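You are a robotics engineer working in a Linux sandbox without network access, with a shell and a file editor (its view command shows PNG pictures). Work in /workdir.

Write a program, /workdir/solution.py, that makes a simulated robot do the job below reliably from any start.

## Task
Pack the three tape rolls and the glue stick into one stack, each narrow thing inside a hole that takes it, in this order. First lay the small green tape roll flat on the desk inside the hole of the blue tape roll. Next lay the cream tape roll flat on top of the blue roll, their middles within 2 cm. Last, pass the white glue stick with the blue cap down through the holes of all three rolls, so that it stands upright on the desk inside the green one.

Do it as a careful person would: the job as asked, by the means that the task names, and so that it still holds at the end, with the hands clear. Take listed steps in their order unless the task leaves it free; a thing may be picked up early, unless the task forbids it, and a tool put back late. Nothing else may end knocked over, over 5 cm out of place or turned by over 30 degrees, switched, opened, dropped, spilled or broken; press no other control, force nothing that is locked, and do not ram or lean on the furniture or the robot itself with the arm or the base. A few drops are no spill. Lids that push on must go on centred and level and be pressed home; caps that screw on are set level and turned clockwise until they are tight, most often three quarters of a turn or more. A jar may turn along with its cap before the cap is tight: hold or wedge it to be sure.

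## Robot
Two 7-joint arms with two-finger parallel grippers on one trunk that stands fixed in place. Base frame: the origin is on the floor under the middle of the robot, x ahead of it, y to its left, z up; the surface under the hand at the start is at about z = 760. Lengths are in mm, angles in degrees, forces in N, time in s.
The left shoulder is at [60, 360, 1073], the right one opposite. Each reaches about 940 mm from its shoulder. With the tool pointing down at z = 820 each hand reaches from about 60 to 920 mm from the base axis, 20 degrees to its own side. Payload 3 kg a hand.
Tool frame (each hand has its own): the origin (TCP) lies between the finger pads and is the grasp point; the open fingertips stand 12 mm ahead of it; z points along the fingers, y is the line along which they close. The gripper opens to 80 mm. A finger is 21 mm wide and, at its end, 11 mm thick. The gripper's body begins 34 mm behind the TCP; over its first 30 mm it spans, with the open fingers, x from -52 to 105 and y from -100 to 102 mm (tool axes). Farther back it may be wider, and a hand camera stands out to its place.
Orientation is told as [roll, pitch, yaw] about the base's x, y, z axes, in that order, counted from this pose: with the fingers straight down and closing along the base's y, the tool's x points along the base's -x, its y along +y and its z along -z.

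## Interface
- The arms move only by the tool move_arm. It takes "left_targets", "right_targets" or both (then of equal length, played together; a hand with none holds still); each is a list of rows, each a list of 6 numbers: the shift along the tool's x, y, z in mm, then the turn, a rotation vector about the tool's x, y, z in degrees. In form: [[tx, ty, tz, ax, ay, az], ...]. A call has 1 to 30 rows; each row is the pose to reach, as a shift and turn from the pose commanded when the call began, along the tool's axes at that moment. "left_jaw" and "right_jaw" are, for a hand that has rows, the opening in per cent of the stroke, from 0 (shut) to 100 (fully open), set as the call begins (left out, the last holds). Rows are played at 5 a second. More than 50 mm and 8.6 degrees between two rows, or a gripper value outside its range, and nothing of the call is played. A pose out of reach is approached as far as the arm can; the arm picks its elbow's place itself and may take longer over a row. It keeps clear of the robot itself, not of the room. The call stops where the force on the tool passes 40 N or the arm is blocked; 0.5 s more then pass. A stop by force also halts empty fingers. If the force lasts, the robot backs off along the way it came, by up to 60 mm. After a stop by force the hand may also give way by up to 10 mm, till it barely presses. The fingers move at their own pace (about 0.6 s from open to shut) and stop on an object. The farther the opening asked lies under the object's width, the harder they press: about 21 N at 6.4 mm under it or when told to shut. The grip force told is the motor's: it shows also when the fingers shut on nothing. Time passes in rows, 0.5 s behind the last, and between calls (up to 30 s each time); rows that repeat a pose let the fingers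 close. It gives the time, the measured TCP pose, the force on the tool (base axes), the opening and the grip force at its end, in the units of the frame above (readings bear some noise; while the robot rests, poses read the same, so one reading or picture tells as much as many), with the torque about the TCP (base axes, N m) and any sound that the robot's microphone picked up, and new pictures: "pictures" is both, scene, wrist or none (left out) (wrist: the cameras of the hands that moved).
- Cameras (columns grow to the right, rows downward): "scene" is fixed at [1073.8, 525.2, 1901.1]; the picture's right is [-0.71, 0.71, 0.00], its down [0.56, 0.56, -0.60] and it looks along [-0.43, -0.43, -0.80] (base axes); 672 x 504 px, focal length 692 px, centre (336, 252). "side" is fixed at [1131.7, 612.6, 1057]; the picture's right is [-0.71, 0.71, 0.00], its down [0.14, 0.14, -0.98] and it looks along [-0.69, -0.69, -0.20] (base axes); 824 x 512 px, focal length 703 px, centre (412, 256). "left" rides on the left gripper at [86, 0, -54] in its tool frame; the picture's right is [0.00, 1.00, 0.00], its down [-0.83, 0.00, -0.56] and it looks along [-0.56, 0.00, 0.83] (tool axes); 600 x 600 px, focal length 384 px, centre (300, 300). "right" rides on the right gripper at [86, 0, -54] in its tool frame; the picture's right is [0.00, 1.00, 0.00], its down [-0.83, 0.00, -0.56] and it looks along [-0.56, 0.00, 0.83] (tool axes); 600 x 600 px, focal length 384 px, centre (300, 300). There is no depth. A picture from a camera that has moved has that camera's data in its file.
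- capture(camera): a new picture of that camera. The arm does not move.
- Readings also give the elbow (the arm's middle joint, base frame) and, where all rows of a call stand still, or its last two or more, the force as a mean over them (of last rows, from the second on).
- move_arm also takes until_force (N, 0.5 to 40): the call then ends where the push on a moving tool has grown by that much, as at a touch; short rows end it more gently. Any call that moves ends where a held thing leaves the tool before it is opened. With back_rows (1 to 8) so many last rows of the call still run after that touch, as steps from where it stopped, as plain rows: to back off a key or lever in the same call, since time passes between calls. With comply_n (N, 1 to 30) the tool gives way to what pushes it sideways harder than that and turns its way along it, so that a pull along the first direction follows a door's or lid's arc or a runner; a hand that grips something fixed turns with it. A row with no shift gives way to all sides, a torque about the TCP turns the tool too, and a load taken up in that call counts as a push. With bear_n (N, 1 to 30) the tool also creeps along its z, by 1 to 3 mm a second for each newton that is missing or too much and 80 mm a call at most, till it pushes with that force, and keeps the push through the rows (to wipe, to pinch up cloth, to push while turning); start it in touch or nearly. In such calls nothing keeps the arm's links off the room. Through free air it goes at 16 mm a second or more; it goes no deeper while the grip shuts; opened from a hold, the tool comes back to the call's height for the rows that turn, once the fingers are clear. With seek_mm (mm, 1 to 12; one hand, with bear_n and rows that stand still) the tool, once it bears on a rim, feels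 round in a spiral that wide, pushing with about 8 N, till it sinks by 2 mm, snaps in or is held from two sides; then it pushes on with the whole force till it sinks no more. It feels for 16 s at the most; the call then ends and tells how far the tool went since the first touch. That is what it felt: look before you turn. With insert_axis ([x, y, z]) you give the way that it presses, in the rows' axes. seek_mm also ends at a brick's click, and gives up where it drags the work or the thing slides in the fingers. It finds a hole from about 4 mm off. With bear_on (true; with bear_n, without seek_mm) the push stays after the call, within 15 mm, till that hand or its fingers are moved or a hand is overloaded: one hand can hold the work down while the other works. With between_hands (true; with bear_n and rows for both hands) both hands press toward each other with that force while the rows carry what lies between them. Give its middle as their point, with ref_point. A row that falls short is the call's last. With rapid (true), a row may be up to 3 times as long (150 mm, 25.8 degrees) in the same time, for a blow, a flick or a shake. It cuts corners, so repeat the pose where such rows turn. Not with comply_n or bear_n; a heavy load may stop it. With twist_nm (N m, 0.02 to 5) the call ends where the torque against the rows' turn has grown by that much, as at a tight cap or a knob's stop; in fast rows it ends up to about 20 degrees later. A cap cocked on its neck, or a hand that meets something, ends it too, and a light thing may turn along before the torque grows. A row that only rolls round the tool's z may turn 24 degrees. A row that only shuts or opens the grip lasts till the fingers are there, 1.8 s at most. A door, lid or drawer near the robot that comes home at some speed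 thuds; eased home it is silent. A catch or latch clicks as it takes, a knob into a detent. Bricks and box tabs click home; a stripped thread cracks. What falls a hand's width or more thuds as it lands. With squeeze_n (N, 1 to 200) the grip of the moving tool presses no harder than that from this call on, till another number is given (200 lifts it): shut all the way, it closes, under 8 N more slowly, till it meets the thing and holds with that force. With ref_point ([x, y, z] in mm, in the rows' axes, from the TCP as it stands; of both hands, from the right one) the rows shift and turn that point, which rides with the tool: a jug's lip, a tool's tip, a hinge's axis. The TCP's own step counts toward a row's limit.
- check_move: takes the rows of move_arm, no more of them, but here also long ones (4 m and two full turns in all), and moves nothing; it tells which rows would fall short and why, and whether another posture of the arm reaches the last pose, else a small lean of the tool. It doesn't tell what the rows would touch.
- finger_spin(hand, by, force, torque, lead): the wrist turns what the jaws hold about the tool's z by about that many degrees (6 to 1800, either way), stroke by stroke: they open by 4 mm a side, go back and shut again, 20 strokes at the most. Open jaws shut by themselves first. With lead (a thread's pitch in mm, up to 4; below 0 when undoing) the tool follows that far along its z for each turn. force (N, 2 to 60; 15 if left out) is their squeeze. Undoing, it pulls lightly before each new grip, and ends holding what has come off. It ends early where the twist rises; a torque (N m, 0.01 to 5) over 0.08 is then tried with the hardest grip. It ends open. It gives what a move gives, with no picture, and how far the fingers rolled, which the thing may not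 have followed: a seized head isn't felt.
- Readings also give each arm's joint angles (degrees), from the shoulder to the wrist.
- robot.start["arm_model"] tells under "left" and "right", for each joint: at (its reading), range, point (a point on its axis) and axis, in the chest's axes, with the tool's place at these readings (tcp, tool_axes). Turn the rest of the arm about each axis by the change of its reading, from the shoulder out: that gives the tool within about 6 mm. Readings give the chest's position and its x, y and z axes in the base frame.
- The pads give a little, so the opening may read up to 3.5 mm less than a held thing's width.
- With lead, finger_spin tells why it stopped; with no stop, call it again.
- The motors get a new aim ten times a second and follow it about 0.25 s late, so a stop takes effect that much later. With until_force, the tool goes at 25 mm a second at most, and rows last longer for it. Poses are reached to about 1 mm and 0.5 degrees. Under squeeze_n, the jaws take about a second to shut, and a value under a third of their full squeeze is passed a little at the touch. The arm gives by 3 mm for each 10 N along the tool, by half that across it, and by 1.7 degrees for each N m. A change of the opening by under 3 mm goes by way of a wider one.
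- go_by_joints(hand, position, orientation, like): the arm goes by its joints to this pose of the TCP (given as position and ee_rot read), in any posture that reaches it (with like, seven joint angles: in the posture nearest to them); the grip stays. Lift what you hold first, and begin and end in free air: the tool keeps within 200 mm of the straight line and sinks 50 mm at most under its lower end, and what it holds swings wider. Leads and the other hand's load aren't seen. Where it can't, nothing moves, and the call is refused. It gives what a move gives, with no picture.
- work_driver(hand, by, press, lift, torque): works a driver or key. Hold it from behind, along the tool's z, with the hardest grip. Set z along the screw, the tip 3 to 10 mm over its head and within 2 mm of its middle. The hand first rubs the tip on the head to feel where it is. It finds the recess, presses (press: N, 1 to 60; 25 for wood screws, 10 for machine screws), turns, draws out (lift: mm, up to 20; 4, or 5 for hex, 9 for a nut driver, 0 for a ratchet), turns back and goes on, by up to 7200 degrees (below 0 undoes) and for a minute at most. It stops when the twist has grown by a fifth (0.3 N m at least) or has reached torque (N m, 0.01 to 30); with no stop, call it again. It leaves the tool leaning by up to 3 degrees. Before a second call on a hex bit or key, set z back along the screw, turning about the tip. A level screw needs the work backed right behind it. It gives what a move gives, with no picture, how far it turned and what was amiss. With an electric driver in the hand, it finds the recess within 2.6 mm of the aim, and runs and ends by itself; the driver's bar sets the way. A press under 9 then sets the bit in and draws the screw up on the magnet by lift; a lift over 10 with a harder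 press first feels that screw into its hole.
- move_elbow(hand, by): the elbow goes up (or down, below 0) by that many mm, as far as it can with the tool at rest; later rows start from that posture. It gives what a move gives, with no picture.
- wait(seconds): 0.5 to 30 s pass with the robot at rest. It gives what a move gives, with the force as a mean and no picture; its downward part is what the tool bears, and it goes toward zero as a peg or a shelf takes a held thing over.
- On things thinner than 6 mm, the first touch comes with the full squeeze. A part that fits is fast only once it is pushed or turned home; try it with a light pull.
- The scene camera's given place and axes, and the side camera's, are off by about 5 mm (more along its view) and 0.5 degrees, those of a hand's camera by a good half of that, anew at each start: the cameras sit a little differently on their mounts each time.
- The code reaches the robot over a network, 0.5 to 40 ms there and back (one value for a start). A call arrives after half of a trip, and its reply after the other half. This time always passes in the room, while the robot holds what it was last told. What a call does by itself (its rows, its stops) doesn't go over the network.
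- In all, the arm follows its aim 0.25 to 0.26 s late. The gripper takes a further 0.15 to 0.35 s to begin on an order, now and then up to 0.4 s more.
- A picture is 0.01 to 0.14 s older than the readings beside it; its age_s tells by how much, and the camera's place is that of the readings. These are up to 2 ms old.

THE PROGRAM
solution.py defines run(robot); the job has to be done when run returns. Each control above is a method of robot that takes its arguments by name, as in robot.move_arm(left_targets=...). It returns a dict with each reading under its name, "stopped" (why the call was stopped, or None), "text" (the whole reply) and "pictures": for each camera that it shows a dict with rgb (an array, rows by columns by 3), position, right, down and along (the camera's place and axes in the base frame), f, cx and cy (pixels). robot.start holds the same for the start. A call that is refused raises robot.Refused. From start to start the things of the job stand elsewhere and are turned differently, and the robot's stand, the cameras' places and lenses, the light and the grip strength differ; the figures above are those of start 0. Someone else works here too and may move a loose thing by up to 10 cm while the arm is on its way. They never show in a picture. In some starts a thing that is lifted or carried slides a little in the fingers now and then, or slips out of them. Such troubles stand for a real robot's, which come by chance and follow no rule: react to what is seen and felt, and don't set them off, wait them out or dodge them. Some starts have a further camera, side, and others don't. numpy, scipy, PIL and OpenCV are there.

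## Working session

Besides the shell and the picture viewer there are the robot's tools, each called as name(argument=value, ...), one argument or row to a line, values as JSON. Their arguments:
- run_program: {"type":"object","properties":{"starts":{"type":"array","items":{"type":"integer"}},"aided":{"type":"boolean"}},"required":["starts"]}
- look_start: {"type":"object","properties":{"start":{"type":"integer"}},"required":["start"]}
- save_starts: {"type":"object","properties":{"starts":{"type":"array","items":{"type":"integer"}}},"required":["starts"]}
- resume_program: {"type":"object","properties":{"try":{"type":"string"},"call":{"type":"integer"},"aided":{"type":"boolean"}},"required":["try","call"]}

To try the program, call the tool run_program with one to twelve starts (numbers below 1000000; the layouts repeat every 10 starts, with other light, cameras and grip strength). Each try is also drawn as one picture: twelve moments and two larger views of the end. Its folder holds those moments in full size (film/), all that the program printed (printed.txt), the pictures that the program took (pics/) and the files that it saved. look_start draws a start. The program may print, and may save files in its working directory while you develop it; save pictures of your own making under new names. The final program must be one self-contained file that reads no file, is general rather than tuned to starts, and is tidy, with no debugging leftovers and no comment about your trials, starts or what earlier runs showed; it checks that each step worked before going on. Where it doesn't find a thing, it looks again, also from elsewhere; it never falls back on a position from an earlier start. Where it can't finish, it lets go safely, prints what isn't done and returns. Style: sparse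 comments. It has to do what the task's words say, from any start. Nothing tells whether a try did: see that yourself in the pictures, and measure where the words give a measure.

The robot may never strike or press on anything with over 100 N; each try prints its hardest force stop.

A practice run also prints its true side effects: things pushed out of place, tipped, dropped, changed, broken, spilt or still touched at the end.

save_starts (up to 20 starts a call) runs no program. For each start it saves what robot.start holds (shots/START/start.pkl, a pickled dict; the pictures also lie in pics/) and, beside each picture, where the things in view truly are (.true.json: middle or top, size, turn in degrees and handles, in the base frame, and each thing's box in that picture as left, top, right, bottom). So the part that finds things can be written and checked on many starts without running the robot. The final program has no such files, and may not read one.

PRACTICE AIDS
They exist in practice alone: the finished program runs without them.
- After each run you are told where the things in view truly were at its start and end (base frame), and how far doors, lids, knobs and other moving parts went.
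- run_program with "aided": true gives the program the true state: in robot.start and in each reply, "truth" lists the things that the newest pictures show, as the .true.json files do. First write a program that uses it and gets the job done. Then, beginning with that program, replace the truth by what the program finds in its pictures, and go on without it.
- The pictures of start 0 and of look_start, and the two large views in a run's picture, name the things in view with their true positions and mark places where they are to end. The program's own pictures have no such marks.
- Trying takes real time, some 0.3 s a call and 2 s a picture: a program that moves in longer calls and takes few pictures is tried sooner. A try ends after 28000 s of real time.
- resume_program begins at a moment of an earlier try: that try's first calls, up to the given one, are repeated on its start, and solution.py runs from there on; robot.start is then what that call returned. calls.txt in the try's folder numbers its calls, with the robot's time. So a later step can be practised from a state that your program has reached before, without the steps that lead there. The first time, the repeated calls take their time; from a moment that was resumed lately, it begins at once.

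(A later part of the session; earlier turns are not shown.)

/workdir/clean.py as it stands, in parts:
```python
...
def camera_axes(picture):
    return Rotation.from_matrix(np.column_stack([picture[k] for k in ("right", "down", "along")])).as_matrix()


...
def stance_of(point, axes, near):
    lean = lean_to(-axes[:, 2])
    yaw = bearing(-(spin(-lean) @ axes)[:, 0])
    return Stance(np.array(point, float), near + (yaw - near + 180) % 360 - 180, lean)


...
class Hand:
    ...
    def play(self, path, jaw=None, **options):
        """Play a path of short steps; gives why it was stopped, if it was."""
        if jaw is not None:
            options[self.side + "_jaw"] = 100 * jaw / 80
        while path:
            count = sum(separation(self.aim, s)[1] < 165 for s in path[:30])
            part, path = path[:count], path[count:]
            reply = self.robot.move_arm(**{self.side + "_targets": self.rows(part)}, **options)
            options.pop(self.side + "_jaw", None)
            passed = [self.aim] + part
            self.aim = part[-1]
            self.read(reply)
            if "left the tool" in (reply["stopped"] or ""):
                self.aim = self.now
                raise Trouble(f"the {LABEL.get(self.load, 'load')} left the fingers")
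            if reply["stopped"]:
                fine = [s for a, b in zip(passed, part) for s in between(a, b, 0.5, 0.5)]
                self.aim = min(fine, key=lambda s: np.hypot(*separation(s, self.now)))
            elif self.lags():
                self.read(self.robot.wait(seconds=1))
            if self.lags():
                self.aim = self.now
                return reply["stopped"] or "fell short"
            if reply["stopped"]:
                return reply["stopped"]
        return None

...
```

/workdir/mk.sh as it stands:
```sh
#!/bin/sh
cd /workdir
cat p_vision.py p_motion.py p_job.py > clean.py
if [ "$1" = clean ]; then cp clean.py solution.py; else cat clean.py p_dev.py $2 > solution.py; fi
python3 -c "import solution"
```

run_program(
  starts=[116,117,118,119,120,121],
)

```text
start 116: the program ran to its end; ended at 172 s after 94 calls; force stops 0; side effects: none; picture: runs/022_start116/film.png
truly, at the start (base frame, mm): insulating tape middle [551.0, -36.0, 769.0], turned -85.0 degrees; desk top top [900.0, -200.0, 760.0], turned -90.0 degrees; masking tape middle [573.0, -325.0, 772.0], turned -134.0 degrees; masking tape middle [689.0, -143.0, 772.0], turned -90.0 degrees; glue stick middle [540.0, 147.0, 808.0], turned 157.0 degrees; art brush middle [778.0, -270.0, 765.0], turned -88.0 degrees; usb stick middle [785.0, -485.0, 764.0], turned -70.0 degrees; marker pen middle [805.0, -250.0, 769.0], turned -93.0 degrees; printed enclosure middle [865.0, -380.0, 771.0], turned -90.0 degrees; brass nozzle middle [857.0, -485.0, 769.0], turned -90.0 degrees; sponge middle [805.0, 170.0, 776.0]; printed plaque middle [862.0, -265.0, 767.0], turned -90.0 degrees; nozzle dish middle [870.0, -485.0, 767.0], turned 0.0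 degrees; brass nozzle middle [881.0, -485.0, 769.0], turned -90.0 degrees; filler tin lid middle [798.0, -135.0, 762.0], turned -65.0 degrees; bench scale tare button middle [799.0, -55.0, 779.0], slid to -0.0 (shut 0.0, open 2.0)
truly, at the end (base frame, mm): insulating tape middle [688.0, -143.0, 769.0], turned -85.0 degrees; desk top top [900.0, -200.0, 760.0], turned -90.0 degrees; masking tape middle [689.0, -143.0, 797.0], turned -134.0 degrees; masking tape middle [689.0, -143.0, 772.0], turned -90.0 degrees; glue stick middle [688.0, -143.0, 808.0], turned 157.0 degrees; usb stick middle [785.0, -485.0, 764.0], turned -70.0 degrees; art brush middle [778.0, -270.0, 765.0], turned -88.0 degrees
truly, parts that move: bench scale tare button slides from 0 (shut) to 2 (open) mm: -0 at the start, -0 to -0 on the way, -0 at the end; dryer dial turns from 0 (shut) to 120 (open) degrees: 0 at the start, 0 to 0 on the way, 0 at the end; dryer start key slides from 0 (shut) to 2 (open) mm: -0 at the start, -0 to -0 on the way, -0 at the end; top cabinet drawer slides from 0 (shut) to 335 (open) mm: 0 at the start, 0 to 0 on the way, 0 at the end
Done: the rolls are stacked and the glue stick stands inside them.

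start 117: the program ran to its end; ended at 192 s after 121 calls; force stops 0; side effects: none; picture: runs/022_start117/film.png
truly, at the start (base frame, mm): insulating tape middle [762.0, 67.0, 769.0], turned -127.0 degrees; desk top top [950.0, -150.0, 760.0], turned -90.0 degrees; masking tape middle [652.0, -483.0, 772.0], turned -144.0 degrees; masking tape middle [656.0, -267.0, 772.0], turned -90.0 degrees; glue stick middle [660.0, 89.0, 808.0], turned 149.0 degrees
truly, at the end (base frame, mm): insulating tape middle [655.0, -268.0, 769.0], turned -127.0 degrees; desk top top [950.0, -150.0, 760.0], turned -90.0 degrees; masking tape middle [656.0, -267.0, 797.0], turned -136.0 degrees; masking tape middle [656.0, -267.0, 772.0], turned -90.0 degrees; glue stick middle [655.0, -267.0, 808.0], turned 150.0 degrees
truly, parts that move: bench scale tare button slides from 0 (shut) to 2 (open) mm: -0 at the start, -0 to -0 on the way, -0 at the end; dryer dial turns from 0 (shut) to 120 (open) degrees: 0 at the start, 0 to 0 on the way, 0 at the end; dryer start key slides from 0 (shut) to 2 (open) mm: -0 at the start, -0 to -0 on the way, -0 at the end; small printer spool turntable turns from 0 (shut) to 360 (open) degrees: -0 at the start, -0 to -0 on the way, -0 at the end
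Done: the rolls are stacked and the glue stick stands inside them.

start 118: the program ran to its end; ended at 154 s after 93 calls; force stops 0; side effects: none; picture: runs/022_start118/film.png
truly, at the start (base frame, mm): insulating tape middle [541.0, 117.0, 769.0], turned -141.0 degrees; desk top top [900.0, -200.0, 760.0], turned -90.0 degrees; masking tape middle [600.0, -455.0, 772.0], turned 139.0 degrees; masking tape middle [585.0, -19.0, 772.0], turned -90.0 degrees; glue stick middle [691.0, 19.0, 808.0], turned -95.0 degrees; sponge middle [805.0, 170.0, 776.0]; art brush middle [778.0, -270.0, 765.0], turned -88.0 degrees; sanding block middle [915.0, 170.0, 776.0], turned -10.0 degrees; bench scale tare button middle [799.0, -55.0, 779.0], slid to -0.0 (shut 0.0, open 2.0); marker pen middle [805.0, -250.0, 769.0], turned -93.0 degrees; folded cleaning cloth middle [870.0, 340.0, 770.0], turned -86.0 degrees; bench scale middle [885.0, 0.0, 769.0], turned -90.0 degrees; filler tin lid middle [798.0, -135.0, 762.0], turned -65.0 degrees; usb stick middle [785.0, -485.0, 764.0], turned -70.0 degrees; printed plaque middle [862.0, -265.0, 767.0], turned -90.0 degrees; printed enclosure middle [865.0, -380.0, 771.0], turned -90.0 degrees
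truly, at the end (base frame, mm): insulating tape middle [585.0, -19.0, 769.0], turned -141.0 degrees; desk top top [900.0, -200.0, 760.0], turned -90.0 degrees; masking tape middle [584.0, -18.0, 797.0], turned 139.0 degrees; masking tape middle [585.0, -19.0, 772.0], turned -90.0 degrees; glue stick middle [586.0, -18.0, 808.0], turned -95.0 degrees; usb stick middle [785.0, -485.0, 764.0], turned -70.0 degrees; art brush middle [778.0, -270.0, 765.0], turned -88.0 degrees
truly, parts that move: bench scale tare button slides from 0 (shut) to 2 (open) mm: -0 at the start, -0 to -0 on the way, -0 at the end; dryer dial turns from 0 (shut) to 120 (open) degrees: 0 at the start, 0 to 0 on the way, 0 at the end; top cabinet drawer slides from 0 (shut) to 335 (open) mm: 0 at the start, 0 to 0 on the way, 0 at the end; second cabinet drawer slides from 0 (shut) to 335 (open) mm: 0 at the start, 0 to 0 on the way, 0 at the end; dryer start key slides from 0 (shut) to 2 (open) mm: -0 at the start, -0 to -0 on the way, -0 at the end
Done: the rolls are stacked and the glue stick stands inside them.

start 119: the program ran to its end; ended at 172 s after 100 calls; force stops 0; side effects: none; picture: runs/022_start119/film.png
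truly, at the start (base frame, mm): insulating tape middle [735.0, 220.0, 769.0], turned 133.0 degrees; desk top top [950.0, -150.0, 760.0], turned -90.0 degrees; masking tape middle [680.0, -260.0, 772.0], turned -169.0 degrees; masking tape middle [734.0, -50.0, 772.0], turned -90.0 degrees; glue stick middle [644.0, 234.0, 808.0], turned 61.0 degrees; sponge middle [855.0, 220.0, 776.0]; art brush middle [828.0, -220.0, 765.0], turned -88.0 degrees; marker pen middle [855.0, -200.0, 769.0], turned -93.0 degrees; filler tin lid middle [848.0, -85.0, 762.0], turned -65.0 degrees; bench scale tare button middle [849.0, -5.0, 779.0], slid to -0.0 (shut 0.0, open 2.0)
truly, at the end (base frame, mm): insulating tape middle [733.0, -50.0, 769.0], turned 104.0 degrees; desk top top [950.0, -150.0, 760.0], turned -90.0 degrees; masking tape middle [734.0, -50.0, 797.0], turned -168.0 degrees; masking tape middle [734.0, -50.0, 772.0], turned -90.0 degrees; glue stick middle [734.0, -50.0, 808.0], turned 61.0 degrees
truly, parts that move: bench scale tare button slides from 0 (shut) to 2 (open) mm: -0 at the start, -0 to -0 on the way, -0 at the end; dryer start key slides from 0 (shut) to 2 (open) mm: -0 at the start, -0 to -0 on the way, -0 at the end; dryer dial turns from 0 (shut) to 120 (open) degrees: 0 at the start, 0 to 0 on the way, 0 at the end; top cabinet drawer slides from 0 (shut) to 335 (open) mm: 0 at the start, 0 to 0 on the way, 0 at the end
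Done: the rolls are stacked and the glue stick stands inside them.

start 120: the program ran to its end; ended at 217 s after 134 calls; force stops 0; side effects: none; picture: runs/022_start120/film.png
truly, at the start (base frame, mm): insulating tape middle [626.0, 286.0, 769.0], turned 1.0 degrees; desk top top [950.0, -150.0, 760.0], turned -90.0 degrees; masking tape middle [619.0, -430.0, 772.0], turned -31.0 degrees; masking tape middle [620.0, -161.0, 772.0], turned -90.0 degrees; glue stick middle [777.0, 155.0, 808.0], turned 9.0 degrees; sponge middle [855.0, 220.0, 776.0]; bench scale tare button middle [849.0, -5.0, 779.0], slid to -0.0 (shut 0.0, open 2.0); bench scale middle [935.0, 50.0, 769.0], turned -90.0 degrees; sanding block middle [965.0, 220.0, 776.0], turned -10.0 degrees; filler tin lid middle [848.0, -85.0, 762.0], turned -65.0 degrees; folded cleaning cloth middle [920.0, 390.0, 770.0], turned -86.0 degrees; art brush middle [828.0, -220.0, 765.0], turned -88.0 degrees; usb stick middle [835.0, -435.0, 764.0], turned -70.0 degrees; marker pen middle [855.0, -200.0, 769.0], turned -93.0 degrees; filler tin middle [915.0, -115.0, 771.0], turned -90.0 degrees
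truly, at the end (base frame, mm): insulating tape middle [621.0, -165.0, 769.0], turned 6.0 degrees; desk top top [950.0, -150.0, 760.0], turned -90.0 degrees; masking tape middle [620.0, -160.0, 797.0], turned -30.0 degrees; masking tape middle [620.0, -161.0, 772.0], turned -90.0 degrees; glue stick middle [623.0, -166.0, 808.0], turned 0.0 degrees
truly, parts that move: bench scale tare button slides from 0 (shut) to 2 (open) mm: -0 at the start, -0 to -0 on the way, -0 at the end; dryer start key slides from 0 (shut) to 2 (open) mm: -0 at the start, -0 to -0 on the way, -0 at the end; dryer dial turns from 0 (shut) to 120 (open) degrees: 0 at the start, 0 to 0 on the way, 0 at the end; top cabinet drawer slides from 0 (shut) to 335 (open) mm: 0 at the start, 0 to 0 on the way, 0 at the end; second cabinet drawer slides from 0 (shut) to 335 (open) mm: 0 at the start, 0 to 0 on the way, 0 at the end; small printer spool turntable turns from 0 (shut) to 360 (open) degrees: -0 at the start, -0 to -0 on the way, -0 at the end
Trying again: the glue stick left the fingers.
Trying again: the glue stick left the fingers.
Done: the rolls are stacked and the glue stick stands inside them.

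start 121: the program ran to its end; ended at 175 s after 112 calls; force stops 0; side effects: none; picture: runs/022_start121/film.png
truly, at the start (base frame, mm): insulating tape middle [541.0, 46.0, 769.0], turned 146.0 degrees; desk top top [900.0, -150.0, 760.0], turned -90.0 degrees; masking tape middle [627.0, -390.0, 772.0], turned 104.0 degrees; masking tape middle [597.0, -82.0, 772.0], turned -90.0 degrees; glue stick middle [583.0, 178.0, 808.0], turned 60.0 degrees; sponge middle [805.0, 220.0, 776.0]; usb stick middle [785.0, -435.0, 764.0], turned -70.0 degrees; art brush middle [778.0, -220.0, 765.0], turned -88.0 degrees; brass nozzle middle [857.0, -435.0, 769.0], turned -90.0 degrees; printed enclosure middle [865.0, -330.0, 771.0], turned -90.0 degrees; marker pen middle [805.0, -200.0, 769.0], turned -93.0 degrees; nozzle dish middle [870.0, -435.0, 767.0], turned 0.0 degrees; bench scale tare button middle [799.0, -5.0, 779.0], slid to -0.0 (shut 0.0, open 2.0); brass nozzle middle [881.0, -435.0, 769.0], turned -90.0 degrees; sanding block middle [915.0, 220.0, 776.0], turned -10.0 degrees; folded cleaning cloth middle [870.0, 390.0, 770.0], turned -86.0 degrees
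truly, at the end (base frame, mm): insulating tape middle [596.0, -81.0, 769.0], turned 144.0 degrees; desk top top [900.0, -150.0, 760.0], turned -90.0 degrees; masking tape middle [599.0, -83.0, 797.0], turned 104.0 degrees; masking tape middle [597.0, -82.0, 772.0], turned -90.0 degrees; glue stick middle [597.0, -80.0, 808.0], turned 60.0 degrees; usb stick middle [785.0, -435.0, 764.0], turned -70.0 degrees
truly, parts that move: bench scale tare button slides from 0 (shut) to 2 (open) mm: -0 at the start, -0 to -0 on the way, -0 at the end; dryer dial turns from 0 (shut) to 120 (open) degrees: 0 at the start, 0 to 0 on the way, 0 at the end; dryer start key slides from 0 (shut) to 2 (open) mm: -0 at the start, -0 to -0 on the way, -0 at the end; small printer dial turns from 0 (shut) to 120 (open) degrees: 0 at the start, 0 to 0 on the way, 0 at the end; top cabinet drawer slides from 0 (shut) to 335 (open) mm: 0 at the start, 0 to 0 on the way, 0 at the end
Trying again: the green roll isn't where it was.
Done: the rolls are stacked and the glue stick stands inside them.
```

run_program(
  starts=[122,123,124,125,126,127,128,129],
)

```text
start 122: the program ran to its end; ended at 173 s after 106 calls; force stops 1, the hardest at 40 N; side effects: none; picture: runs/023_start122/film.png
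truly, at the start (base frame, mm): insulating tape middle [621.0, 50.0, 769.0], turned 91.0 degrees; desk top top [900.0, -100.0, 760.0], turned -90.0 degrees; masking tape middle [603.0, -345.0, 772.0], turned 171.0 degrees; masking tape middle [654.0, -85.0, 772.0], turned -90.0 degrees; glue stick middle [701.0, 289.0, 808.0], turned -101.0 degrees; art brush middle [778.0, -170.0, 765.0], turned -88.0 degrees; marker pen middle [805.0, -150.0, 769.0], turned -93.0 degrees; usb stick middle [785.0, -385.0, 764.0], turned -70.0 degrees; filler tin lid middle [798.0, -35.0, 762.0], turned -65.0 degrees; printed enclosure middle [865.0, -280.0, 771.0], turned -90.0 degrees; printed plaque middle [862.0, -165.0, 767.0], turned -90.0 degrees; bench scale tare button middle [799.0, 45.0, 779.0], slid to -0.0 (shut 0.0, open 2.0); sponge middle [805.0, 270.0, 776.0]; brass nozzle middle [857.0, -385.0, 769.0], turned -90.0 degrees; filler tin middle [865.0, -65.0, 771.0], turned -90.0 degrees; nozzle dish middle [870.0, -385.0, 767.0], turned 0.0 degrees
truly, at the end (base frame, mm): insulating tape middle [653.0, -89.0, 769.0], turned 94.0 degrees; desk top top [900.0, -100.0, 760.0], turned -90.0 degrees; masking tape middle [653.0, -85.0, 797.0], turned 172.0 degrees; masking tape middle [654.0, -85.0, 772.0], turned -90.0 degrees; glue stick middle [653.0, -89.0, 808.0], turned -101.0 degrees; small printer dial middle [615.0, -791.0, 803.0], turned to 0.0 degrees (shut 0.0, open 120.0); usb stick middle [785.0, -385.0, 764.0], turned -70.0 degrees
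truly, parts that move: bench scale tare button slides from 0 (shut) to 2 (open) mm: -0 at the start, -0 to -0 on the way, -0 at the end; dryer start key slides from 0 (shut) to 2 (open) mm: -0 at the start, -0 to -0 on the way, -0 at the end; dryer dial turns from 0 (shut) to 120 (open) degrees: 0 at the start, 0 to 0 on the way, 0 at the end; small printer dial turns from 0 (shut) to 120 (open) degrees: 0 at the start, 0 to 0 on the way, 0 at the end
Done: the rolls are stacked and the glue stick stands inside them.

start 123: the program ran to its end; ended at 170 s after 108 calls; force stops 0; side effects: none; picture: runs/023_start123/film.png
truly, at the start (base frame, mm): insulating tape middle [694.0, 62.0, 769.0], turned 11.0 degrees; desk top top [900.0, -200.0, 760.0], turned -90.0 degrees; masking tape middle [578.0, -547.0, 772.0], turned 0.0 degrees; masking tape middle [615.0, -159.0, 772.0], turned -90.0 degrees; glue stick middle [644.0, -53.0, 808.0], turned -23.0 degrees; sponge middle [805.0, 170.0, 776.0]; bench scale tare button middle [799.0, -55.0, 779.0], slid to -0.0 (shut 0.0, open 2.0); art brush middle [778.0, -270.0, 765.0], turned -88.0 degrees; usb stick middle [785.0, -485.0, 764.0], turned -70.0 degrees; bench scale middle [885.0, 0.0, 769.0], turned -90.0 degrees; sanding block middle [915.0, 170.0, 776.0], turned -10.0 degrees; marker pen middle [805.0, -250.0, 769.0], turned -93.0 degrees; filler tin lid middle [798.0, -135.0, 762.0], turned -65.0 degrees; folded cleaning cloth middle [870.0, 340.0, 770.0], turned -86.0 degrees
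truly, at the end (base frame, mm): insulating tape middle [615.0, -159.0, 769.0], turned 12.0 degrees; desk top top [900.0, -200.0, 760.0], turned -90.0 degrees; masking tape middle [614.0, -159.0, 797.0], turned 0.0 degrees; masking tape middle [615.0, -159.0, 772.0], turned -90.0 degrees; glue stick middle [614.0, -158.0, 808.0], turned -23.0 degrees; usb stick middle [785.0, -485.0, 764.0], turned -70.0 degrees; art brush middle [778.0, -270.0, 765.0], turned -88.0 degrees
truly, parts that move: bench scale tare button slides from 0 (shut) to 2 (open) mm: -0 at the start, -0 to -0 on the way, -0 at the end; dryer dial turns from 0 (shut) to 120 (open) degrees: 0 at the start, 0 to 0 on the way, 0 at the end; dryer start key slides from 0 (shut) to 2 (open) mm: -0 at the start, -0 to -0 on the way, -0 at the end; small printer dial turns from 0 (shut) to 120 (open) degrees: 0 at the start, 0 to 0 on the way, 0 at the end; small printer spool turntable turns from 0 (shut) to 360 (open) degrees: -0 at the start, -0 to -0 on the way, -0 at the end; small printer power switch turns from -12 (shut) to 12 (open) degrees: -12 at the start, -12 to -12 on the way, -12 at the end
Trying again: the green roll isn't where it was.
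Done: the rolls are stacked and the glue stick stands inside them.

start 124: the program ran to its end; ended at 246 s after 149 calls; force stops 0; side effects: none; picture: runs/023_start124/film.png
truly, at the start (base frame, mm): insulating tape middle [768.0, 1.0, 769.0], turned 2.0 degrees; desk top top [950.0, -200.0, 760.0], turned -90.0 degrees; masking tape middle [700.0, -524.0, 772.0], turned -167.0 degrees; masking tape middle [706.0, -219.0, 772.0], turned -90.0 degrees; glue stick middle [783.0, 158.0, 808.0], turned -4.0 degrees; sponge middle [855.0, 170.0, 776.0]; bench scale tare button middle [849.0, -55.0, 779.0], slid to -0.0 (shut 0.0, open 2.0); sanding block middle [965.0, 170.0, 776.0], turned -10.0 degrees; bench scale middle [935.0, 0.0, 769.0], turned -90.0 degrees; folded cleaning cloth middle [920.0, 340.0, 770.0], turned -86.0 degrees; filler tin lid middle [848.0, -135.0, 762.0], turned -65.0 degrees
truly, at the end (base frame, mm): insulating tape middle [704.0, -220.0, 769.0], turned 4.0 degrees; desk top top [950.0, -200.0, 760.0], turned -90.0 degrees; masking tape middle [705.0, -219.0, 797.0], turned -167.0 degrees; masking tape middle [706.0, -219.0, 772.0], turned -90.0 degrees; glue stick middle [703.0, -219.0, 808.0], turned 0.0 degrees
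truly, parts that move: bench scale tare button slides from 0 (shut) to 2 (open) mm: -0 at the start, -0 to -0 on the way, -0 at the end; dryer start key slides from 0 (shut) to 2 (open) mm: -0 at the start, -0 to -0 on the way, -0 at the end; dryer dial turns from 0 (shut) to 120 (open) degrees: 0 at the start, 0 to 0 on the way, 0 at the end; small printer spool turntable turns from 0 (shut) to 360 (open) degrees: -0 at the start, -0 to -0 on the way, -0 at the end; top cabinet drawer slides from 0 (shut) to 335 (open) mm: 0 at the start, 0 to 0 on the way, 0 at the end
Trying again: the green roll isn't where it was.
Trying again: the glue stick left the fingers.
Done: the rolls are stacked and the glue stick stands inside them.

start 125: the program ran to its end; ended at 170 s after 96 calls; force stops 0; side effects: none; picture: runs/023_start125/film.png
truly, at the start (base frame, mm): insulating tape middle [677.0, 127.0, 769.0], turned 32.0 degrees; desk top top [900.0, -100.0, 760.0], turned -90.0 degrees; masking tape middle [604.0, -402.0, 772.0], turned 170.0 degrees; masking tape middle [658.0, -139.0, 772.0], turned -90.0 degrees; glue stick middle [620.0, 290.0, 808.0], turned -70.0 degrees; bench scale tare button middle [799.0, 45.0, 779.0], slid to -0.0 (shut 0.0, open 2.0); sponge middle [805.0, 270.0, 776.0]; filler tin lid middle [798.0, -35.0, 762.0], turned -65.0 degrees; art brush middle [778.0, -170.0, 765.0], turned -88.0 degrees; usb stick middle [785.0, -385.0, 764.0], turned -70.0 degrees; marker pen middle [805.0, -150.0, 769.0], turned -93.0 degrees; bench scale middle [885.0, 100.0, 769.0], turned -90.0 degrees
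truly, at the end (base frame, mm): insulating tape middle [658.0, -143.0, 769.0], turned 36.0 degrees; desk top top [900.0, -100.0, 760.0], turned -90.0 degrees; masking tape middle [657.0, -139.0, 797.0], turned 166.0 degrees; masking tape middle [658.0, -139.0, 772.0], turned -90.0 degrees; glue stick middle [659.0, -143.0, 808.0], turned -70.0 degrees; small printer dial middle [615.0, -791.0, 803.0], turned to 0.0 degrees (shut 0.0, open 120.0); usb stick middle [785.0, -385.0, 764.0], turned -70.0 degrees
truly, parts that move: bench scale tare button slides from 0 (shut) to 2 (open) mm: -0 at the start, -0 to -0 on the way, -0 at the end; dryer start key slides from 0 (shut) to 2 (open) mm: -0 at the start, -0 to -0 on the way, -0 at the end; dryer dial turns from 0 (shut) to 120 (open) degrees: 0 at the start, 0 to 0 on the way, 0 at the end; small printer dial turns from 0 (shut) to 120 (open) degrees: 0 at the start, 0 to 0 on the way, 0 at the end; top cabinet drawer slides from 0 (shut) to 335 (open) mm: 0 at the start, 0 to 0 on the way, 0 at the end; small printer spool turntable turns from 0 (shut) to 360 (open) degrees: -0 at the start, -0 to -0 on the way, -0 at the end
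Done: the rolls are stacked and the glue stick stands inside them.

start 126: the program ran to its end; ended at 185 s after 109 calls; force stops 0; side effects: none; picture: runs/023_start126/film.png
truly, at the start (base frame, mm): insulating tape middle [551.0, -36.0, 769.0], turned -85.0 degrees; desk top top [900.0, -200.0, 760.0], turned -90.0 degrees; masking tape middle [573.0, -325.0, 772.0], turned -134.0 degrees; masking tape middle [689.0, -143.0, 772.0], turned -90.0 degrees; glue stick middle [540.0, 147.0, 808.0], turned 158.0 degrees; sponge middle [805.0, 170.0, 776.0]; sanding block middle [915.0, 170.0, 776.0], turned -10.0 degrees; folded cleaning cloth middle [870.0, 340.0, 770.0], turned -86.0 degrees; bench scale tare button middle [799.0, -55.0, 779.0], slid to -0.0 (shut 0.0, open 2.0); art brush middle [778.0, -270.0, 765.0], turned -88.0 degrees; marker pen middle [805.0, -250.0, 769.0], turned -93.0 degrees; bench scale middle [885.0, 0.0, 769.0], turned -90.0 degrees; filler tin lid middle [798.0, -135.0, 762.0], turned -65.0 degrees; printed plaque middle [862.0, -265.0, 767.0], turned -90.0 degrees; usb stick middle [785.0, -485.0, 764.0], turned -70.0 degrees; filler tin middle [865.0, -165.0, 771.0], turned -90.0 degrees
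truly, at the end (base frame, mm): insulating tape middle [688.0, -142.0, 769.0], turned -84.0 degrees; desk top top [900.0, -200.0, 760.0], turned -90.0 degrees; masking tape middle [688.0, -143.0, 797.0], turned -135.0 degrees; masking tape middle [689.0, -143.0, 772.0], turned -90.0 degrees; glue stick middle [688.0, -142.0, 808.0], turned 157.0 degrees; usb stick middle [785.0, -485.0, 764.0], turned -70.0 degrees; art brush middle [778.0, -270.0, 765.0], turned -88.0 degrees
truly, parts that move: bench scale tare button slides from 0 (shut) to 2 (open) mm: -0 at the start, -0 to -0 on the way, -0 at the end; dryer dial turns from 0 (shut) to 120 (open) degrees: 0 at the start, 0 to 0 on the way, 0 at the end; dryer start key slides from 0 (shut) to 2 (open) mm: -0 at the start, -0 to -0 on the way, -0 at the end; top cabinet drawer slides from 0 (shut) to 335 (open) mm: 0 at the start, 0 to 0 on the way, 0 at the end
Trying again: the green roll isn't where it was.
Done: the rolls are stacked and the glue stick stands inside them.

start 127: the program ran to its end; ended at 193 s after 121 calls; force stops 0; side effects: none; picture: runs/023_start127/film.png
truly, at the start (base frame, mm): insulating tape middle [762.0, 67.0, 769.0], turned -127.0 degrees; desk top top [950.0, -150.0, 760.0], turned -90.0 degrees; masking tape middle [652.0, -483.0, 772.0], turned -144.0 degrees; masking tape middle [656.0, -267.0, 772.0], turned -90.0 degrees; glue stick middle [660.0, 89.0, 808.0], turned 149.0 degrees; bench scale tare button middle [849.0, -5.0, 779.0], slid to -0.0 (shut 0.0, open 2.0); sponge middle [855.0, 220.0, 776.0]; filler tin lid middle [848.0, -85.0, 762.0], turned -65.0 degrees; bench scale middle [935.0, 50.0, 769.0], turned -90.0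 degrees; usb stick middle [835.0, -435.0, 764.0], turned -70.0 degrees; sanding block middle [965.0, 220.0, 776.0], turned -10.0 degrees
truly, at the end (base frame, mm): insulating tape middle [655.0, -268.0, 769.0], turned -129.0 degrees; desk top top [950.0, -150.0, 760.0], turned -90.0 degrees; masking tape middle [656.0, -267.0, 797.0], turned -145.0 degrees; masking tape middle [656.0, -267.0, 772.0], turned -90.0 degrees; glue stick middle [655.0, -268.0, 808.0], turned 149.0 degrees
truly, parts that move: bench scale tare button slides from 0 (shut) to 2 (open) mm: -0 at the start, -0 to -0 on the way, -0 at the end; dryer dial turns from 0 (shut) to 120 (open) degrees: 0 at the start, 0 to 0 on the way, 0 at the end; dryer start key slides from 0 (shut) to 2 (open) mm: -0 at the start, -0 to -0 on the way, -0 at the end
Done: the rolls are stacked and the glue stick stands inside them.

start 128: the program ran to its end; ended at 160 s after 100 calls; force stops 0; side effects: none; picture: runs/023_start128/film.png
truly, at the start (base frame, mm): insulating tape middle [541.0, 117.0, 769.0], turned -141.0 degrees; desk top top [900.0, -200.0, 760.0], turned -90.0 degrees; masking tape middle [600.0, -455.0, 772.0], turned 139.0 degrees; masking tape middle [585.0, -19.0, 772.0], turned -90.0 degrees; glue stick middle [691.0, 19.0, 808.0], turned -95.0 degrees; sponge middle [805.0, 170.0, 776.0]; art brush middle [778.0, -270.0, 765.0], turned -88.0 degrees; marker pen middle [805.0, -250.0, 769.0], turned -93.0 degrees; bench scale tare button middle [799.0, -55.0, 779.0], slid to -0.0 (shut 0.0, open 2.0); filler tin lid middle [798.0, -135.0, 762.0], turned -65.0 degrees
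truly, at the end (base frame, mm): insulating tape middle [581.0, 55.0, 769.0], turned -140.0 degrees; desk top top [900.0, -200.0, 760.0], turned -90.0 degrees; masking tape middle [581.0, 55.0, 797.0], turned 136.0 degrees; masking tape middle [582.0, 55.0, 772.0], turned -89.0 degrees; glue stick middle [582.0, 55.0, 808.0], turned -102.0 degrees; usb stick middle [785.0, -485.0, 764.0], turned -70.0 degrees; art brush middle [778.0, -270.0, 765.0], turned -88.0 degrees
truly, parts that move: bench scale tare button slides from 0 (shut) to 2 (open) mm: -0 at the start, -0 to -0 on the way, -0 at the end; dryer dial turns from 0 (shut) to 120 (open) degrees: 0 at the start, 0 to 0 on the way, 0 at the end; dryer start key slides from 0 (shut) to 2 (open) mm: -0 at the start, -0 to -0 on the way, -0 at the end; top cabinet drawer slides from 0 (shut) to 335 (open) mm: 0 at the start, 0 to 0 on the way, 0 at the end; second cabinet drawer slides from 0 (shut) to 335 (open) mm: 0 at the start, 0 to 0 on the way, 0 at the end
Done: the rolls are stacked and the glue stick stands inside them.

start 129: the program ran to its end; ended at 209 s after 130 calls; force stops 0; side effects: none; picture: runs/023_start129/film.png
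truly, at the start (base frame, mm): insulating tape middle [735.0, 220.0, 769.0], turned 133.0 degrees; desk top top [950.0, -150.0, 760.0], turned -90.0 degrees; masking tape middle [680.0, -260.0, 772.0], turned -169.0 degrees; masking tape middle [734.0, -50.0, 772.0], turned -90.0 degrees; glue stick middle [644.0, 234.0, 808.0], turned 61.0 degrees; sponge middle [855.0, 220.0, 776.0]; art brush middle [828.0, -220.0, 765.0], turned -88.0 degrees; marker pen middle [855.0, -200.0, 769.0], turned -93.0 degrees; folded cleaning cloth middle [920.0, 390.0, 770.0], turned -86.0 degrees; filler tin lid middle [848.0, -85.0, 762.0], turned -65.0 degrees
truly, at the end (base frame, mm): insulating tape middle [733.0, -50.0, 769.0], turned 137.0 degrees; desk top top [950.0, -150.0, 760.0], turned -90.0 degrees; masking tape middle [736.0, -50.0, 797.0], turned -169.0 degrees; masking tape middle [734.0, -50.0, 772.0], turned -90.0 degrees; glue stick middle [733.0, -50.0, 808.0], turned 61.0 degrees
truly, parts that move: bench scale tare button slides from 0 (shut) to 2 (open) mm: -0 at the start, -0 to -0 on the way, -0 at the end; dryer start key slides from 0 (shut) to 2 (open) mm: -0 at the start, -0 to -0 on the way, -0 at the end; dryer dial turns from 0 (shut) to 120 (open) degrees: 0 at the start, 0 to 0 on the way, 0 at the end; top cabinet drawer slides from 0 (shut) to 335 (open) mm: 0 at the start, 0 to 0 on the way, 0 at the end
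Trying again: the green roll isn't where it was.
Done: the rolls are stacked and the glue stick stands inside them.
```

View /workdir/runs/022_start120/film.png

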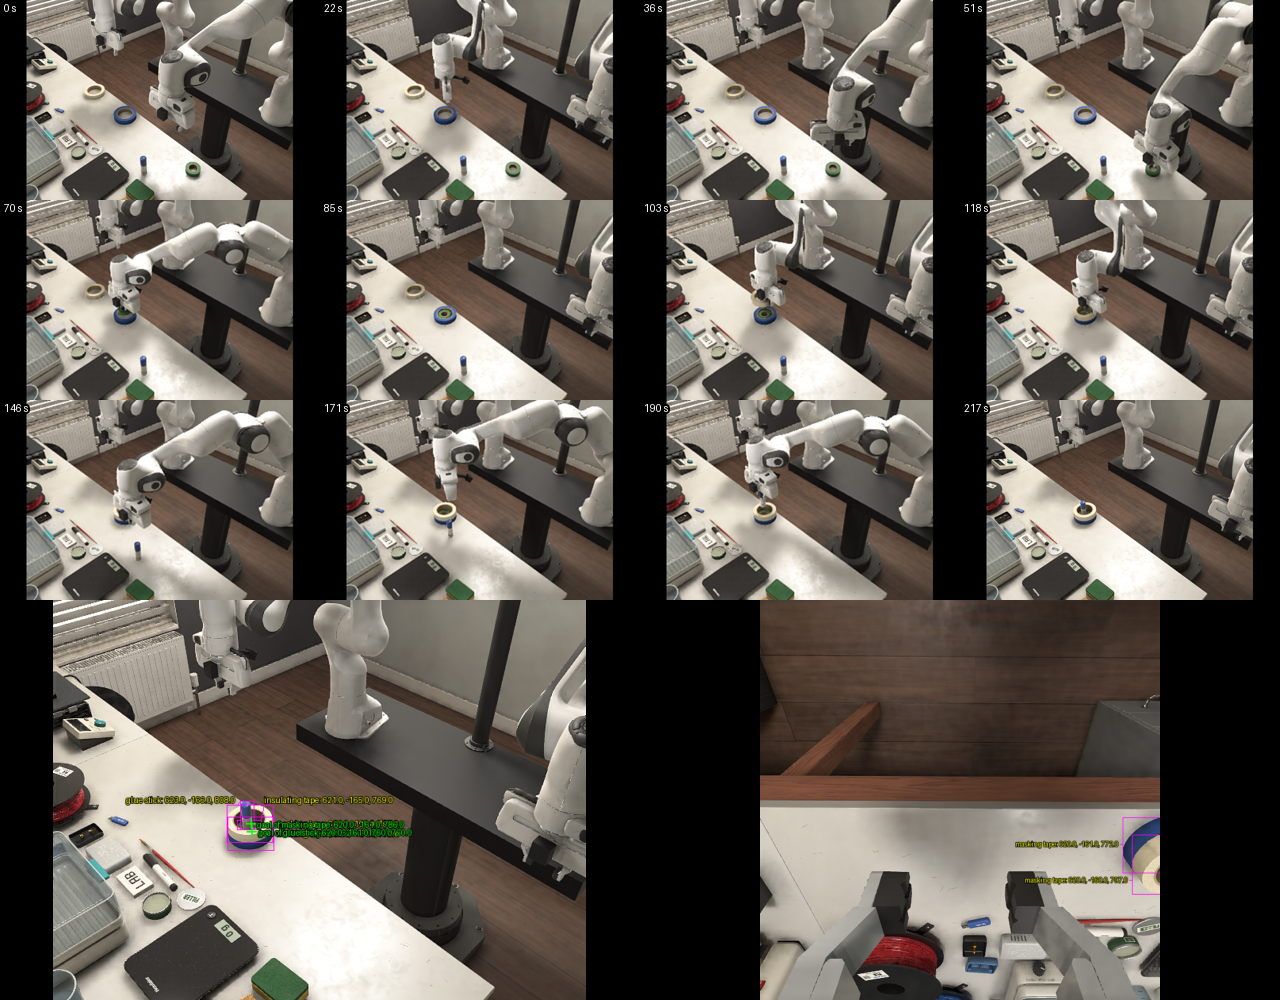

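```bash
cd /workdir && cat runs/023_start122/printed.txt; awk 'NR>=20' runs/023_start122/calls.txt | sed 's/ move_arm//' | paste - - - - - - - -; python3 - <<'E'
import json,glob,os,numpy as np
from clean import *
for f in sorted(glob.glob('runs/023_start122/pics/*.json')):
    n=os.path.basename(f)[:-5]
    if 'scene' in n or 'side' in n: continue
    p=json.load(open(f)); A=camera_axes(p); M=np.column_stack([[0,1,0],[-.827,0,-.562],[-.562,0,.827]])
    R=A@M.T; tcp=np.array(p['position'])-R@[86,0,-54]
    s=stance_of(tcp,R,0)
    print(n,np.round(tcp,1),round(s.yaw,1),np.round(s.lean[:2],1))
E
```

```text
Done: the rolls are stacked and the glue stick stands inside them.
20 40.1 s	21 40.8 s	22 45.3 s	23 46.0 s	24 48.9 s	25 49.7 s	26 50.9 s check_move	27 53.6 s
28 54.4 s	29 56.0 s	30 56.8 s	31 57.5 s	32 58.3 s	33 59.1 s	34 61.6 s	35 62.5 s
36 63.3 s	37 64.4 s	38 66.5 s	39 67.3 s	40 68.4 s	41 70.7 s	42 71.4 s	43 72.3 s
44 76.0 s	45 77.6 s	46 78.3 s	47 79.0 s	48 80.7 s	49 82.4 s	50 83.1 s	51 83.9 s
52 84.7 s	53 85.8 s	54 86.5 s	55 91.3 s	56 91.3 s check_move	57 93.7 s	58 94.4 s	59 95.9 s
60 96.6 s	61 97.3 s	62 98.1 s	63 98.8 s	64 101.3 s	65 102.8 s	66 103.6 s	67 104.4 s
68 107.8 s	69 108.6 s	70 110.1 s	71 113.9 s	72 114.6 s	73 115.5 s	74 117.3 s	75 118.9 s
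76 119.8 s	77 120.7 s	78 121.4 s	79 125.3 s	80 125.3 s check_move	81 128.1 s	82 128.8 s	83 130.2 s
84 131.0 s	85 131.7 s	86 132.5 s	87 135.8 s	88 137.3 s	89 138.1 s	90 140.6 s	91 144.9 s
92 145.7 s	93 148.8 s	94 151.2 s	95 151.9 s	96 154.6 s	97 155.3 s	98 156.1 s	99 159.5 s
100 161.0 s	101 161.7 s	102 162.5 s	103 163.2 s	104 166.0 s	105 166.8 s	106 173.2 s	
000_left [ 503.5  161.  1010.7] 0.0 [0.5 0.7]
000_right [ 545.7 -222.1  981.6] 0.1 [0.5 0.7]
003_left [ 568.   190.  1028.1] 0.0 [0.5 0.7]
004_right [ 569.2 -359.4 1029.1] 0.0 [0.6 0.7]
009_right [ 635.4 -103.8  978.8] 24.0 [0.6 0.7]
011_right [639.8 -90.9 965.5] 25.0 [0.7 0.6]
014_right [ 653.8 -102.7  906.6] 79.8 [0.1 0.9]
017_right [637.7 -71.  906.9] -29.8 [ 0.9 -0.1]
019_right [638.9 -95.5 896.9] 24.7 [0.8 0.3]
023_left [600.7  62.4 965.8] -28.9 [-0.5  0.7]
026_left [600.4  42.3 907. ] 25.9 [0.3 0.8]
029_left [615.3  68.7 905.7] -83.9 [-0.1  0.9]
031_left [601.5  61.6 896.4] -28.8 [0.2 0.9]
035_left [617.1  50.8 896.6] -0.2 [0.7 0.5]
041_left [620.   50.5 808.9] -0.1 [-0.6  0.7]
045_left [620.2  48.8 774.9] -0.1 [-0.5  0.8]
048_left [655.4 -82.7 853.3] -0.1 [-0.6  0.7]
052_left [653.4 -85.4 814.2] -0.1 [-0.6  0.7]
059_left [650.7 -85.6 791.7] -0.1 [-0.6  0.6]
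064_left [650.5 -84.8 792.4] -0.0 [-0.7  0.6]
067_left [650.5 -85.3 911.2] -0.0 [-0.7  0.6]
072_right [ 607.2 -297.9  895.4] 0.1 [0.9 0.2]
078_right [ 603.7 -298.3  809.3] 0.1 [-0.9  0.1]
082_right [ 604.8 -296.8  776.7] 0.1 [-0.8  0.4]
085_right [653.9 -38.9 892.2] 0.0 [ 0.7 -0.6]
089_right [654.4 -38.1 816.3] 0.0 [ 0.7 -0.6]
097_right [652.8 -39.4 911.2] -0.5 [-0.5  0.8]
102_left [699.9 289.3 899.4] -0.0 [-0.7  0.6]
106_left [699.9 287.9 881.8] -0.0 [ 0.6 -0.6]
110_left [700.3 287.8 829.6] -0.0 [ 0.6 -0.7]
114_left [655.9 -89.8 907.6] 0.1 [-0.9 -0.2]
117_left [653.6 -89.4 864.3] 0.1 [-0.3 -0.9]
126_left [650.4 -88.7 913.7] 0.6 [-0.3 -0.9]
129_left [659.1 -76.3 946.8] -29.9 [-0.7  0.6]
```

View /workdir/runs/023_start122/film.png

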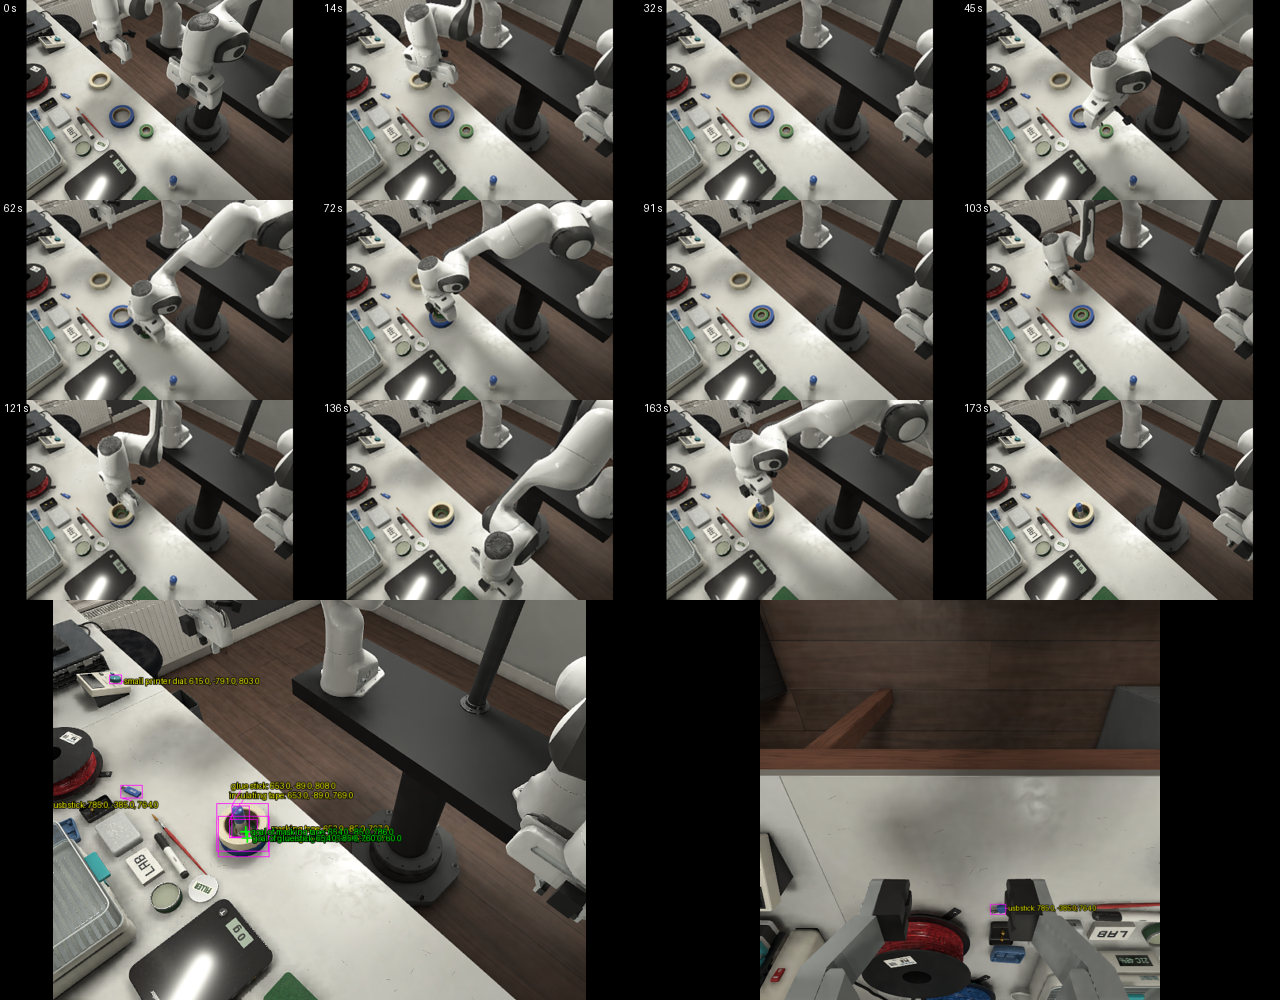

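```bash
cd /workdir && cat > solution.py <<'E'
def run(robot):
    s = robot.start
    print("\n".join(l for l in s.get("text", "").splitlines() if not l.startswith(("right", "chest")))[:1500])
    print(s.get("stopped"))
    for t in s.get("truth", []):
        if t["name"] == "insulating tape":
            print(t)
E
```

```text
(no output)
```

resume_program(
  try="023_start122",
  call=35,
  aided=true,
)

```text
start 122: the program ran to its end; ended at 62 s after 0 calls; force stops 0; side effects: insulating tape is still touched; picture: runs/024_start122/film.png
truly, at the start (base frame, mm): insulating tape middle [621.0, 50.0, 769.0], turned 91.0 degrees; desk top top [900.0, -100.0, 760.0], turned -90.0 degrees; masking tape middle [603.0, -345.0, 772.0], turned 171.0 degrees; masking tape middle [654.0, -85.0, 772.0], turned -90.0 degrees; glue stick middle [701.0, 289.0, 808.0], turned -101.0 degrees; art brush middle [778.0, -170.0, 765.0], turned -88.0 degrees; marker pen middle [805.0, -150.0, 769.0], turned -93.0 degrees; usb stick middle [785.0, -385.0, 764.0], turned -70.0 degrees; filler tin lid middle [798.0, -35.0, 762.0], turned -65.0 degrees; printed enclosure middle [865.0, -280.0, 771.0], turned -90.0 degrees; printed plaque middle [862.0, -165.0, 767.0], turned -90.0 degrees; bench scale tare button middle [799.0, 45.0, 779.0], slid to -0.0 (shut 0.0, open 2.0); sponge middle [805.0, 270.0, 776.0]; brass nozzle middle [857.0, -385.0, 769.0], turned -90.0 degrees; filler tin middle [865.0, -65.0, 771.0], turned -90.0 degrees; nozzle dish middle [870.0, -385.0, 767.0], turned 0.0 degrees
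truly, at the end (base frame, mm): insulating tape middle [622.0, 49.0, 770.0], turned 90.0 degrees; desk top top [900.0, -100.0, 760.0], turned -90.0 degrees; masking tape middle [603.0, -345.0, 772.0], turned 171.0 degrees; masking tape middle [654.0, -85.0, 772.0], turned -90.0 degrees; glue stick middle [701.0, 289.0, 808.0], turned -101.0 degrees; bench scale tare button middle [799.0, 45.0, 779.0], slid to -0.0 (shut 0.0, open 2.0); filler tin lid middle [798.0, -35.0, 762.0], turned -65.0 degrees; bench scale middle [885.0, 100.0, 769.0], turned -90.0 degrees; filler tin middle [865.0, -65.0, 771.0], turned -90.0 degrees; marker pen middle [805.0, -150.0, 769.0], turned -93.0 degrees; art brush middle [778.0, -170.0, 765.0], turned -88.0 degrees; sponge middle [805.0, 270.0, 776.0]; printed plaque middle [862.0, -165.0, 767.0], turned -90.0 degrees; sanding block middle [915.0, 270.0, 776.0], turned -10.0 degrees; top cabinet drawer middle [657.0, 300.0, 508.0], slid to 0.0 (shut 0.0, open 335.0); dryer start key middle [941.0, -175.0, 786.0], slid to -0.0 (shut 0.0, open 2.0)
truly, parts that move: bench scale tare button slides from 0 (shut) to 2 (open) mm: -0 at the start, -0 to -0 on the way, -0 at the end; dryer start key slides from 0 (shut) to 2 (open) mm: -0 at the start, -0 to -0 on the way, -0 at the end; dryer dial turns from 0 (shut) to 120 (open) degrees: 0 at the start, 0 to 0 on the way, 0 at the end; small printer dial turns from 0 (shut) to 120 (open) degrees: 0 at the start, 0 to 0 on the way, 0 at the end; top cabinet drawer slides from 0 (shut) to 335 (open) mm: 0 at the start, 0 to 0 on the way, 0 at the end
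t: 62.1
left_position: [621.8, 49.0, 775.1]
left_ee_rot: [-0.1, 0.1, -0.2]
left_wrist_force: [0.6, -0.6, 0.1]
left_mean force: [-0.02, -0.23, 0.39]
left_torque: [0.0, -0.01, 0.0]
left_finger_gap: 9.6
left_finger_force: 0.0
left_joint angles: [27.7, 41.6, 1.2, 104.5, -1.2, 33.9, 29.5]
left_elbow: [299.3, 232.4, 1255.1]
left joints allow a turn about the tool's z of: [270.0, -120.0]
None
{'name': 'insulating tape', 'centre': [622.0, 49.0, 770.0], 'size': [62.0, 62.0, 19.0], 'yaw': 90.0, 'tilt': 0, 'foot_top_z': [760.0, 779.0]}
```

```bash
cd /workdir && ./mk.sh clean && md5sum solution.py; grep -h -A1 "'left_jaw': 13\|'right_jaw': 13" runs/01[2-9]*/log.txt | grep jaw | cut -c1-170 | head -30
```

```text
3b5a5b2a8b55a5d0183ff93fa685973b  solution.py
  #39 t 66.1 left rows 3 [540.7, 46.4, 776.4] [-0.1, -0.3, -15.3] gap 7.3 {'left_jaw': 13.0} 
  #33 t 56.9 left rows 3 [619.9, 49.3, 776.8] [-0.2, -0.2, -0.1] gap 8.3 {'left_jaw': 13.0} 
  #33 t 56.5 left rows 3 [692.2, 64.1, 777.2] [0.3, 0.0, 30.1] gap 8.2 {'left_jaw': 13.0} 
  #31 t 50.0 left rows 3 [677.7, 126.7, 776.7] [0.5, -0.1, -0.4] gap 8.1 {'left_jaw': 13.0} 
  #41 t 74.3 right rows 3 [550.0, -34.8, 778.0] [-0.1, 0.4, -0.4] gap 7.8 {'right_jaw': 13.0} 
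  #47 t 76.4 left rows 3 [609.8, 19.9, 775.5] [0.1, -0.1, -0.1] gap 7.5 {'left_jaw': 13.0} 
  #36 t 61.4 left rows 3 [693.2, 62.2, 778.1] [0.1, 0.0, 30.0] gap 8.1 {'left_jaw': 13.0} 
  #41 t 73.8 right rows 3 [550.6, -35.6, 777.5] [0.2, 0.0, 0.0] gap 8.2 {'right_jaw': 13.0} 
  #33 t 53.9 left rows 3 [540.7, 117.6, 776.1] [-0.2, 0.0, -0.4] gap 7.7 {'left_jaw': 13.0} 
  #33 t 53.8 left rows 3 [626.4, 285.0, 776.4] [-0.3, 0.2, 0.0] gap 8.9 {'left_jaw': 13.0} 
  #46 t 68.1 left rows 3 [650.4, 91.4, 777.3] [0.3, -0.2, 29.8] gap 8.3 {'left_jaw': 13.0} 
  #50 t 83.7 right rows 3 [577.0, -95.5, 776.6] [-0.4, -0.1, 0.1] gap 8.4 {'right_jaw': 13.0} 
  #32 t 54.0 left rows 3 [540.3, 116.6, 776.3] [-0.3, -0.3, 0.0] gap 6.9 {'left_jaw': 13.0} 
  #48 t 85.4 left rows 3 [611.3, 59.3, 776.5] [0.1, 0.0, -30.1] gap 8.5 {'left_jaw': 13.0} 
  #69 t 110.1 left rows 3 [567.3, -95.7, 802.1] [0.0, 0.0, -0.1] gap 8.3 {'left_jaw': 13.0} 
  #35 t 60.5 left rows 3 [621.3, 49.5, 775.0] [-0.1, 0.0, 0.0] gap 8.4 {'left_jaw': 13.0} 
  #57 t 95.4 right rows 3 [566.4, -71.5, 786.9] [-6.9, 24.3, 148.5] gap 7.4 {'right_jaw': 13.0} 
  #34 t 57.9 left rows 3 [693.3, 61.8, 775.7] [0.2, -0.1, 30.2] gap 7.7 {'left_jaw': 13.0} 
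  #81 t 126.2 left rows 3 [657.5, -97.9, 791.0] [-9.6, 32.4, 37.1] gap 8.1 {'left_jaw': 13.0} 
  #31 t 59.7 right rows 3 [767.4, 1.6, 778.6] [0.0, 0.0, 0.0] gap 7.7 {'right_jaw': 13.0} 
  #31 t 55.3 left rows 3 [676.3, 126.4, 776.6] [0.0, 0.0, 0.2] gap 8.7 {'left_jaw': 13.0} 
  #58 t 96.2 right rows 3 [579.6, -133.3, 789.7] [0.1, 31.8, 171.7] gap 7.9 {'right_jaw': 13.0} 
  #33 t 54.5 left rows 3 [627.3, 284.7, 778.7] [0.2, -0.1, 0.0] gap 8.2 {'left_jaw': 13.0} 
```

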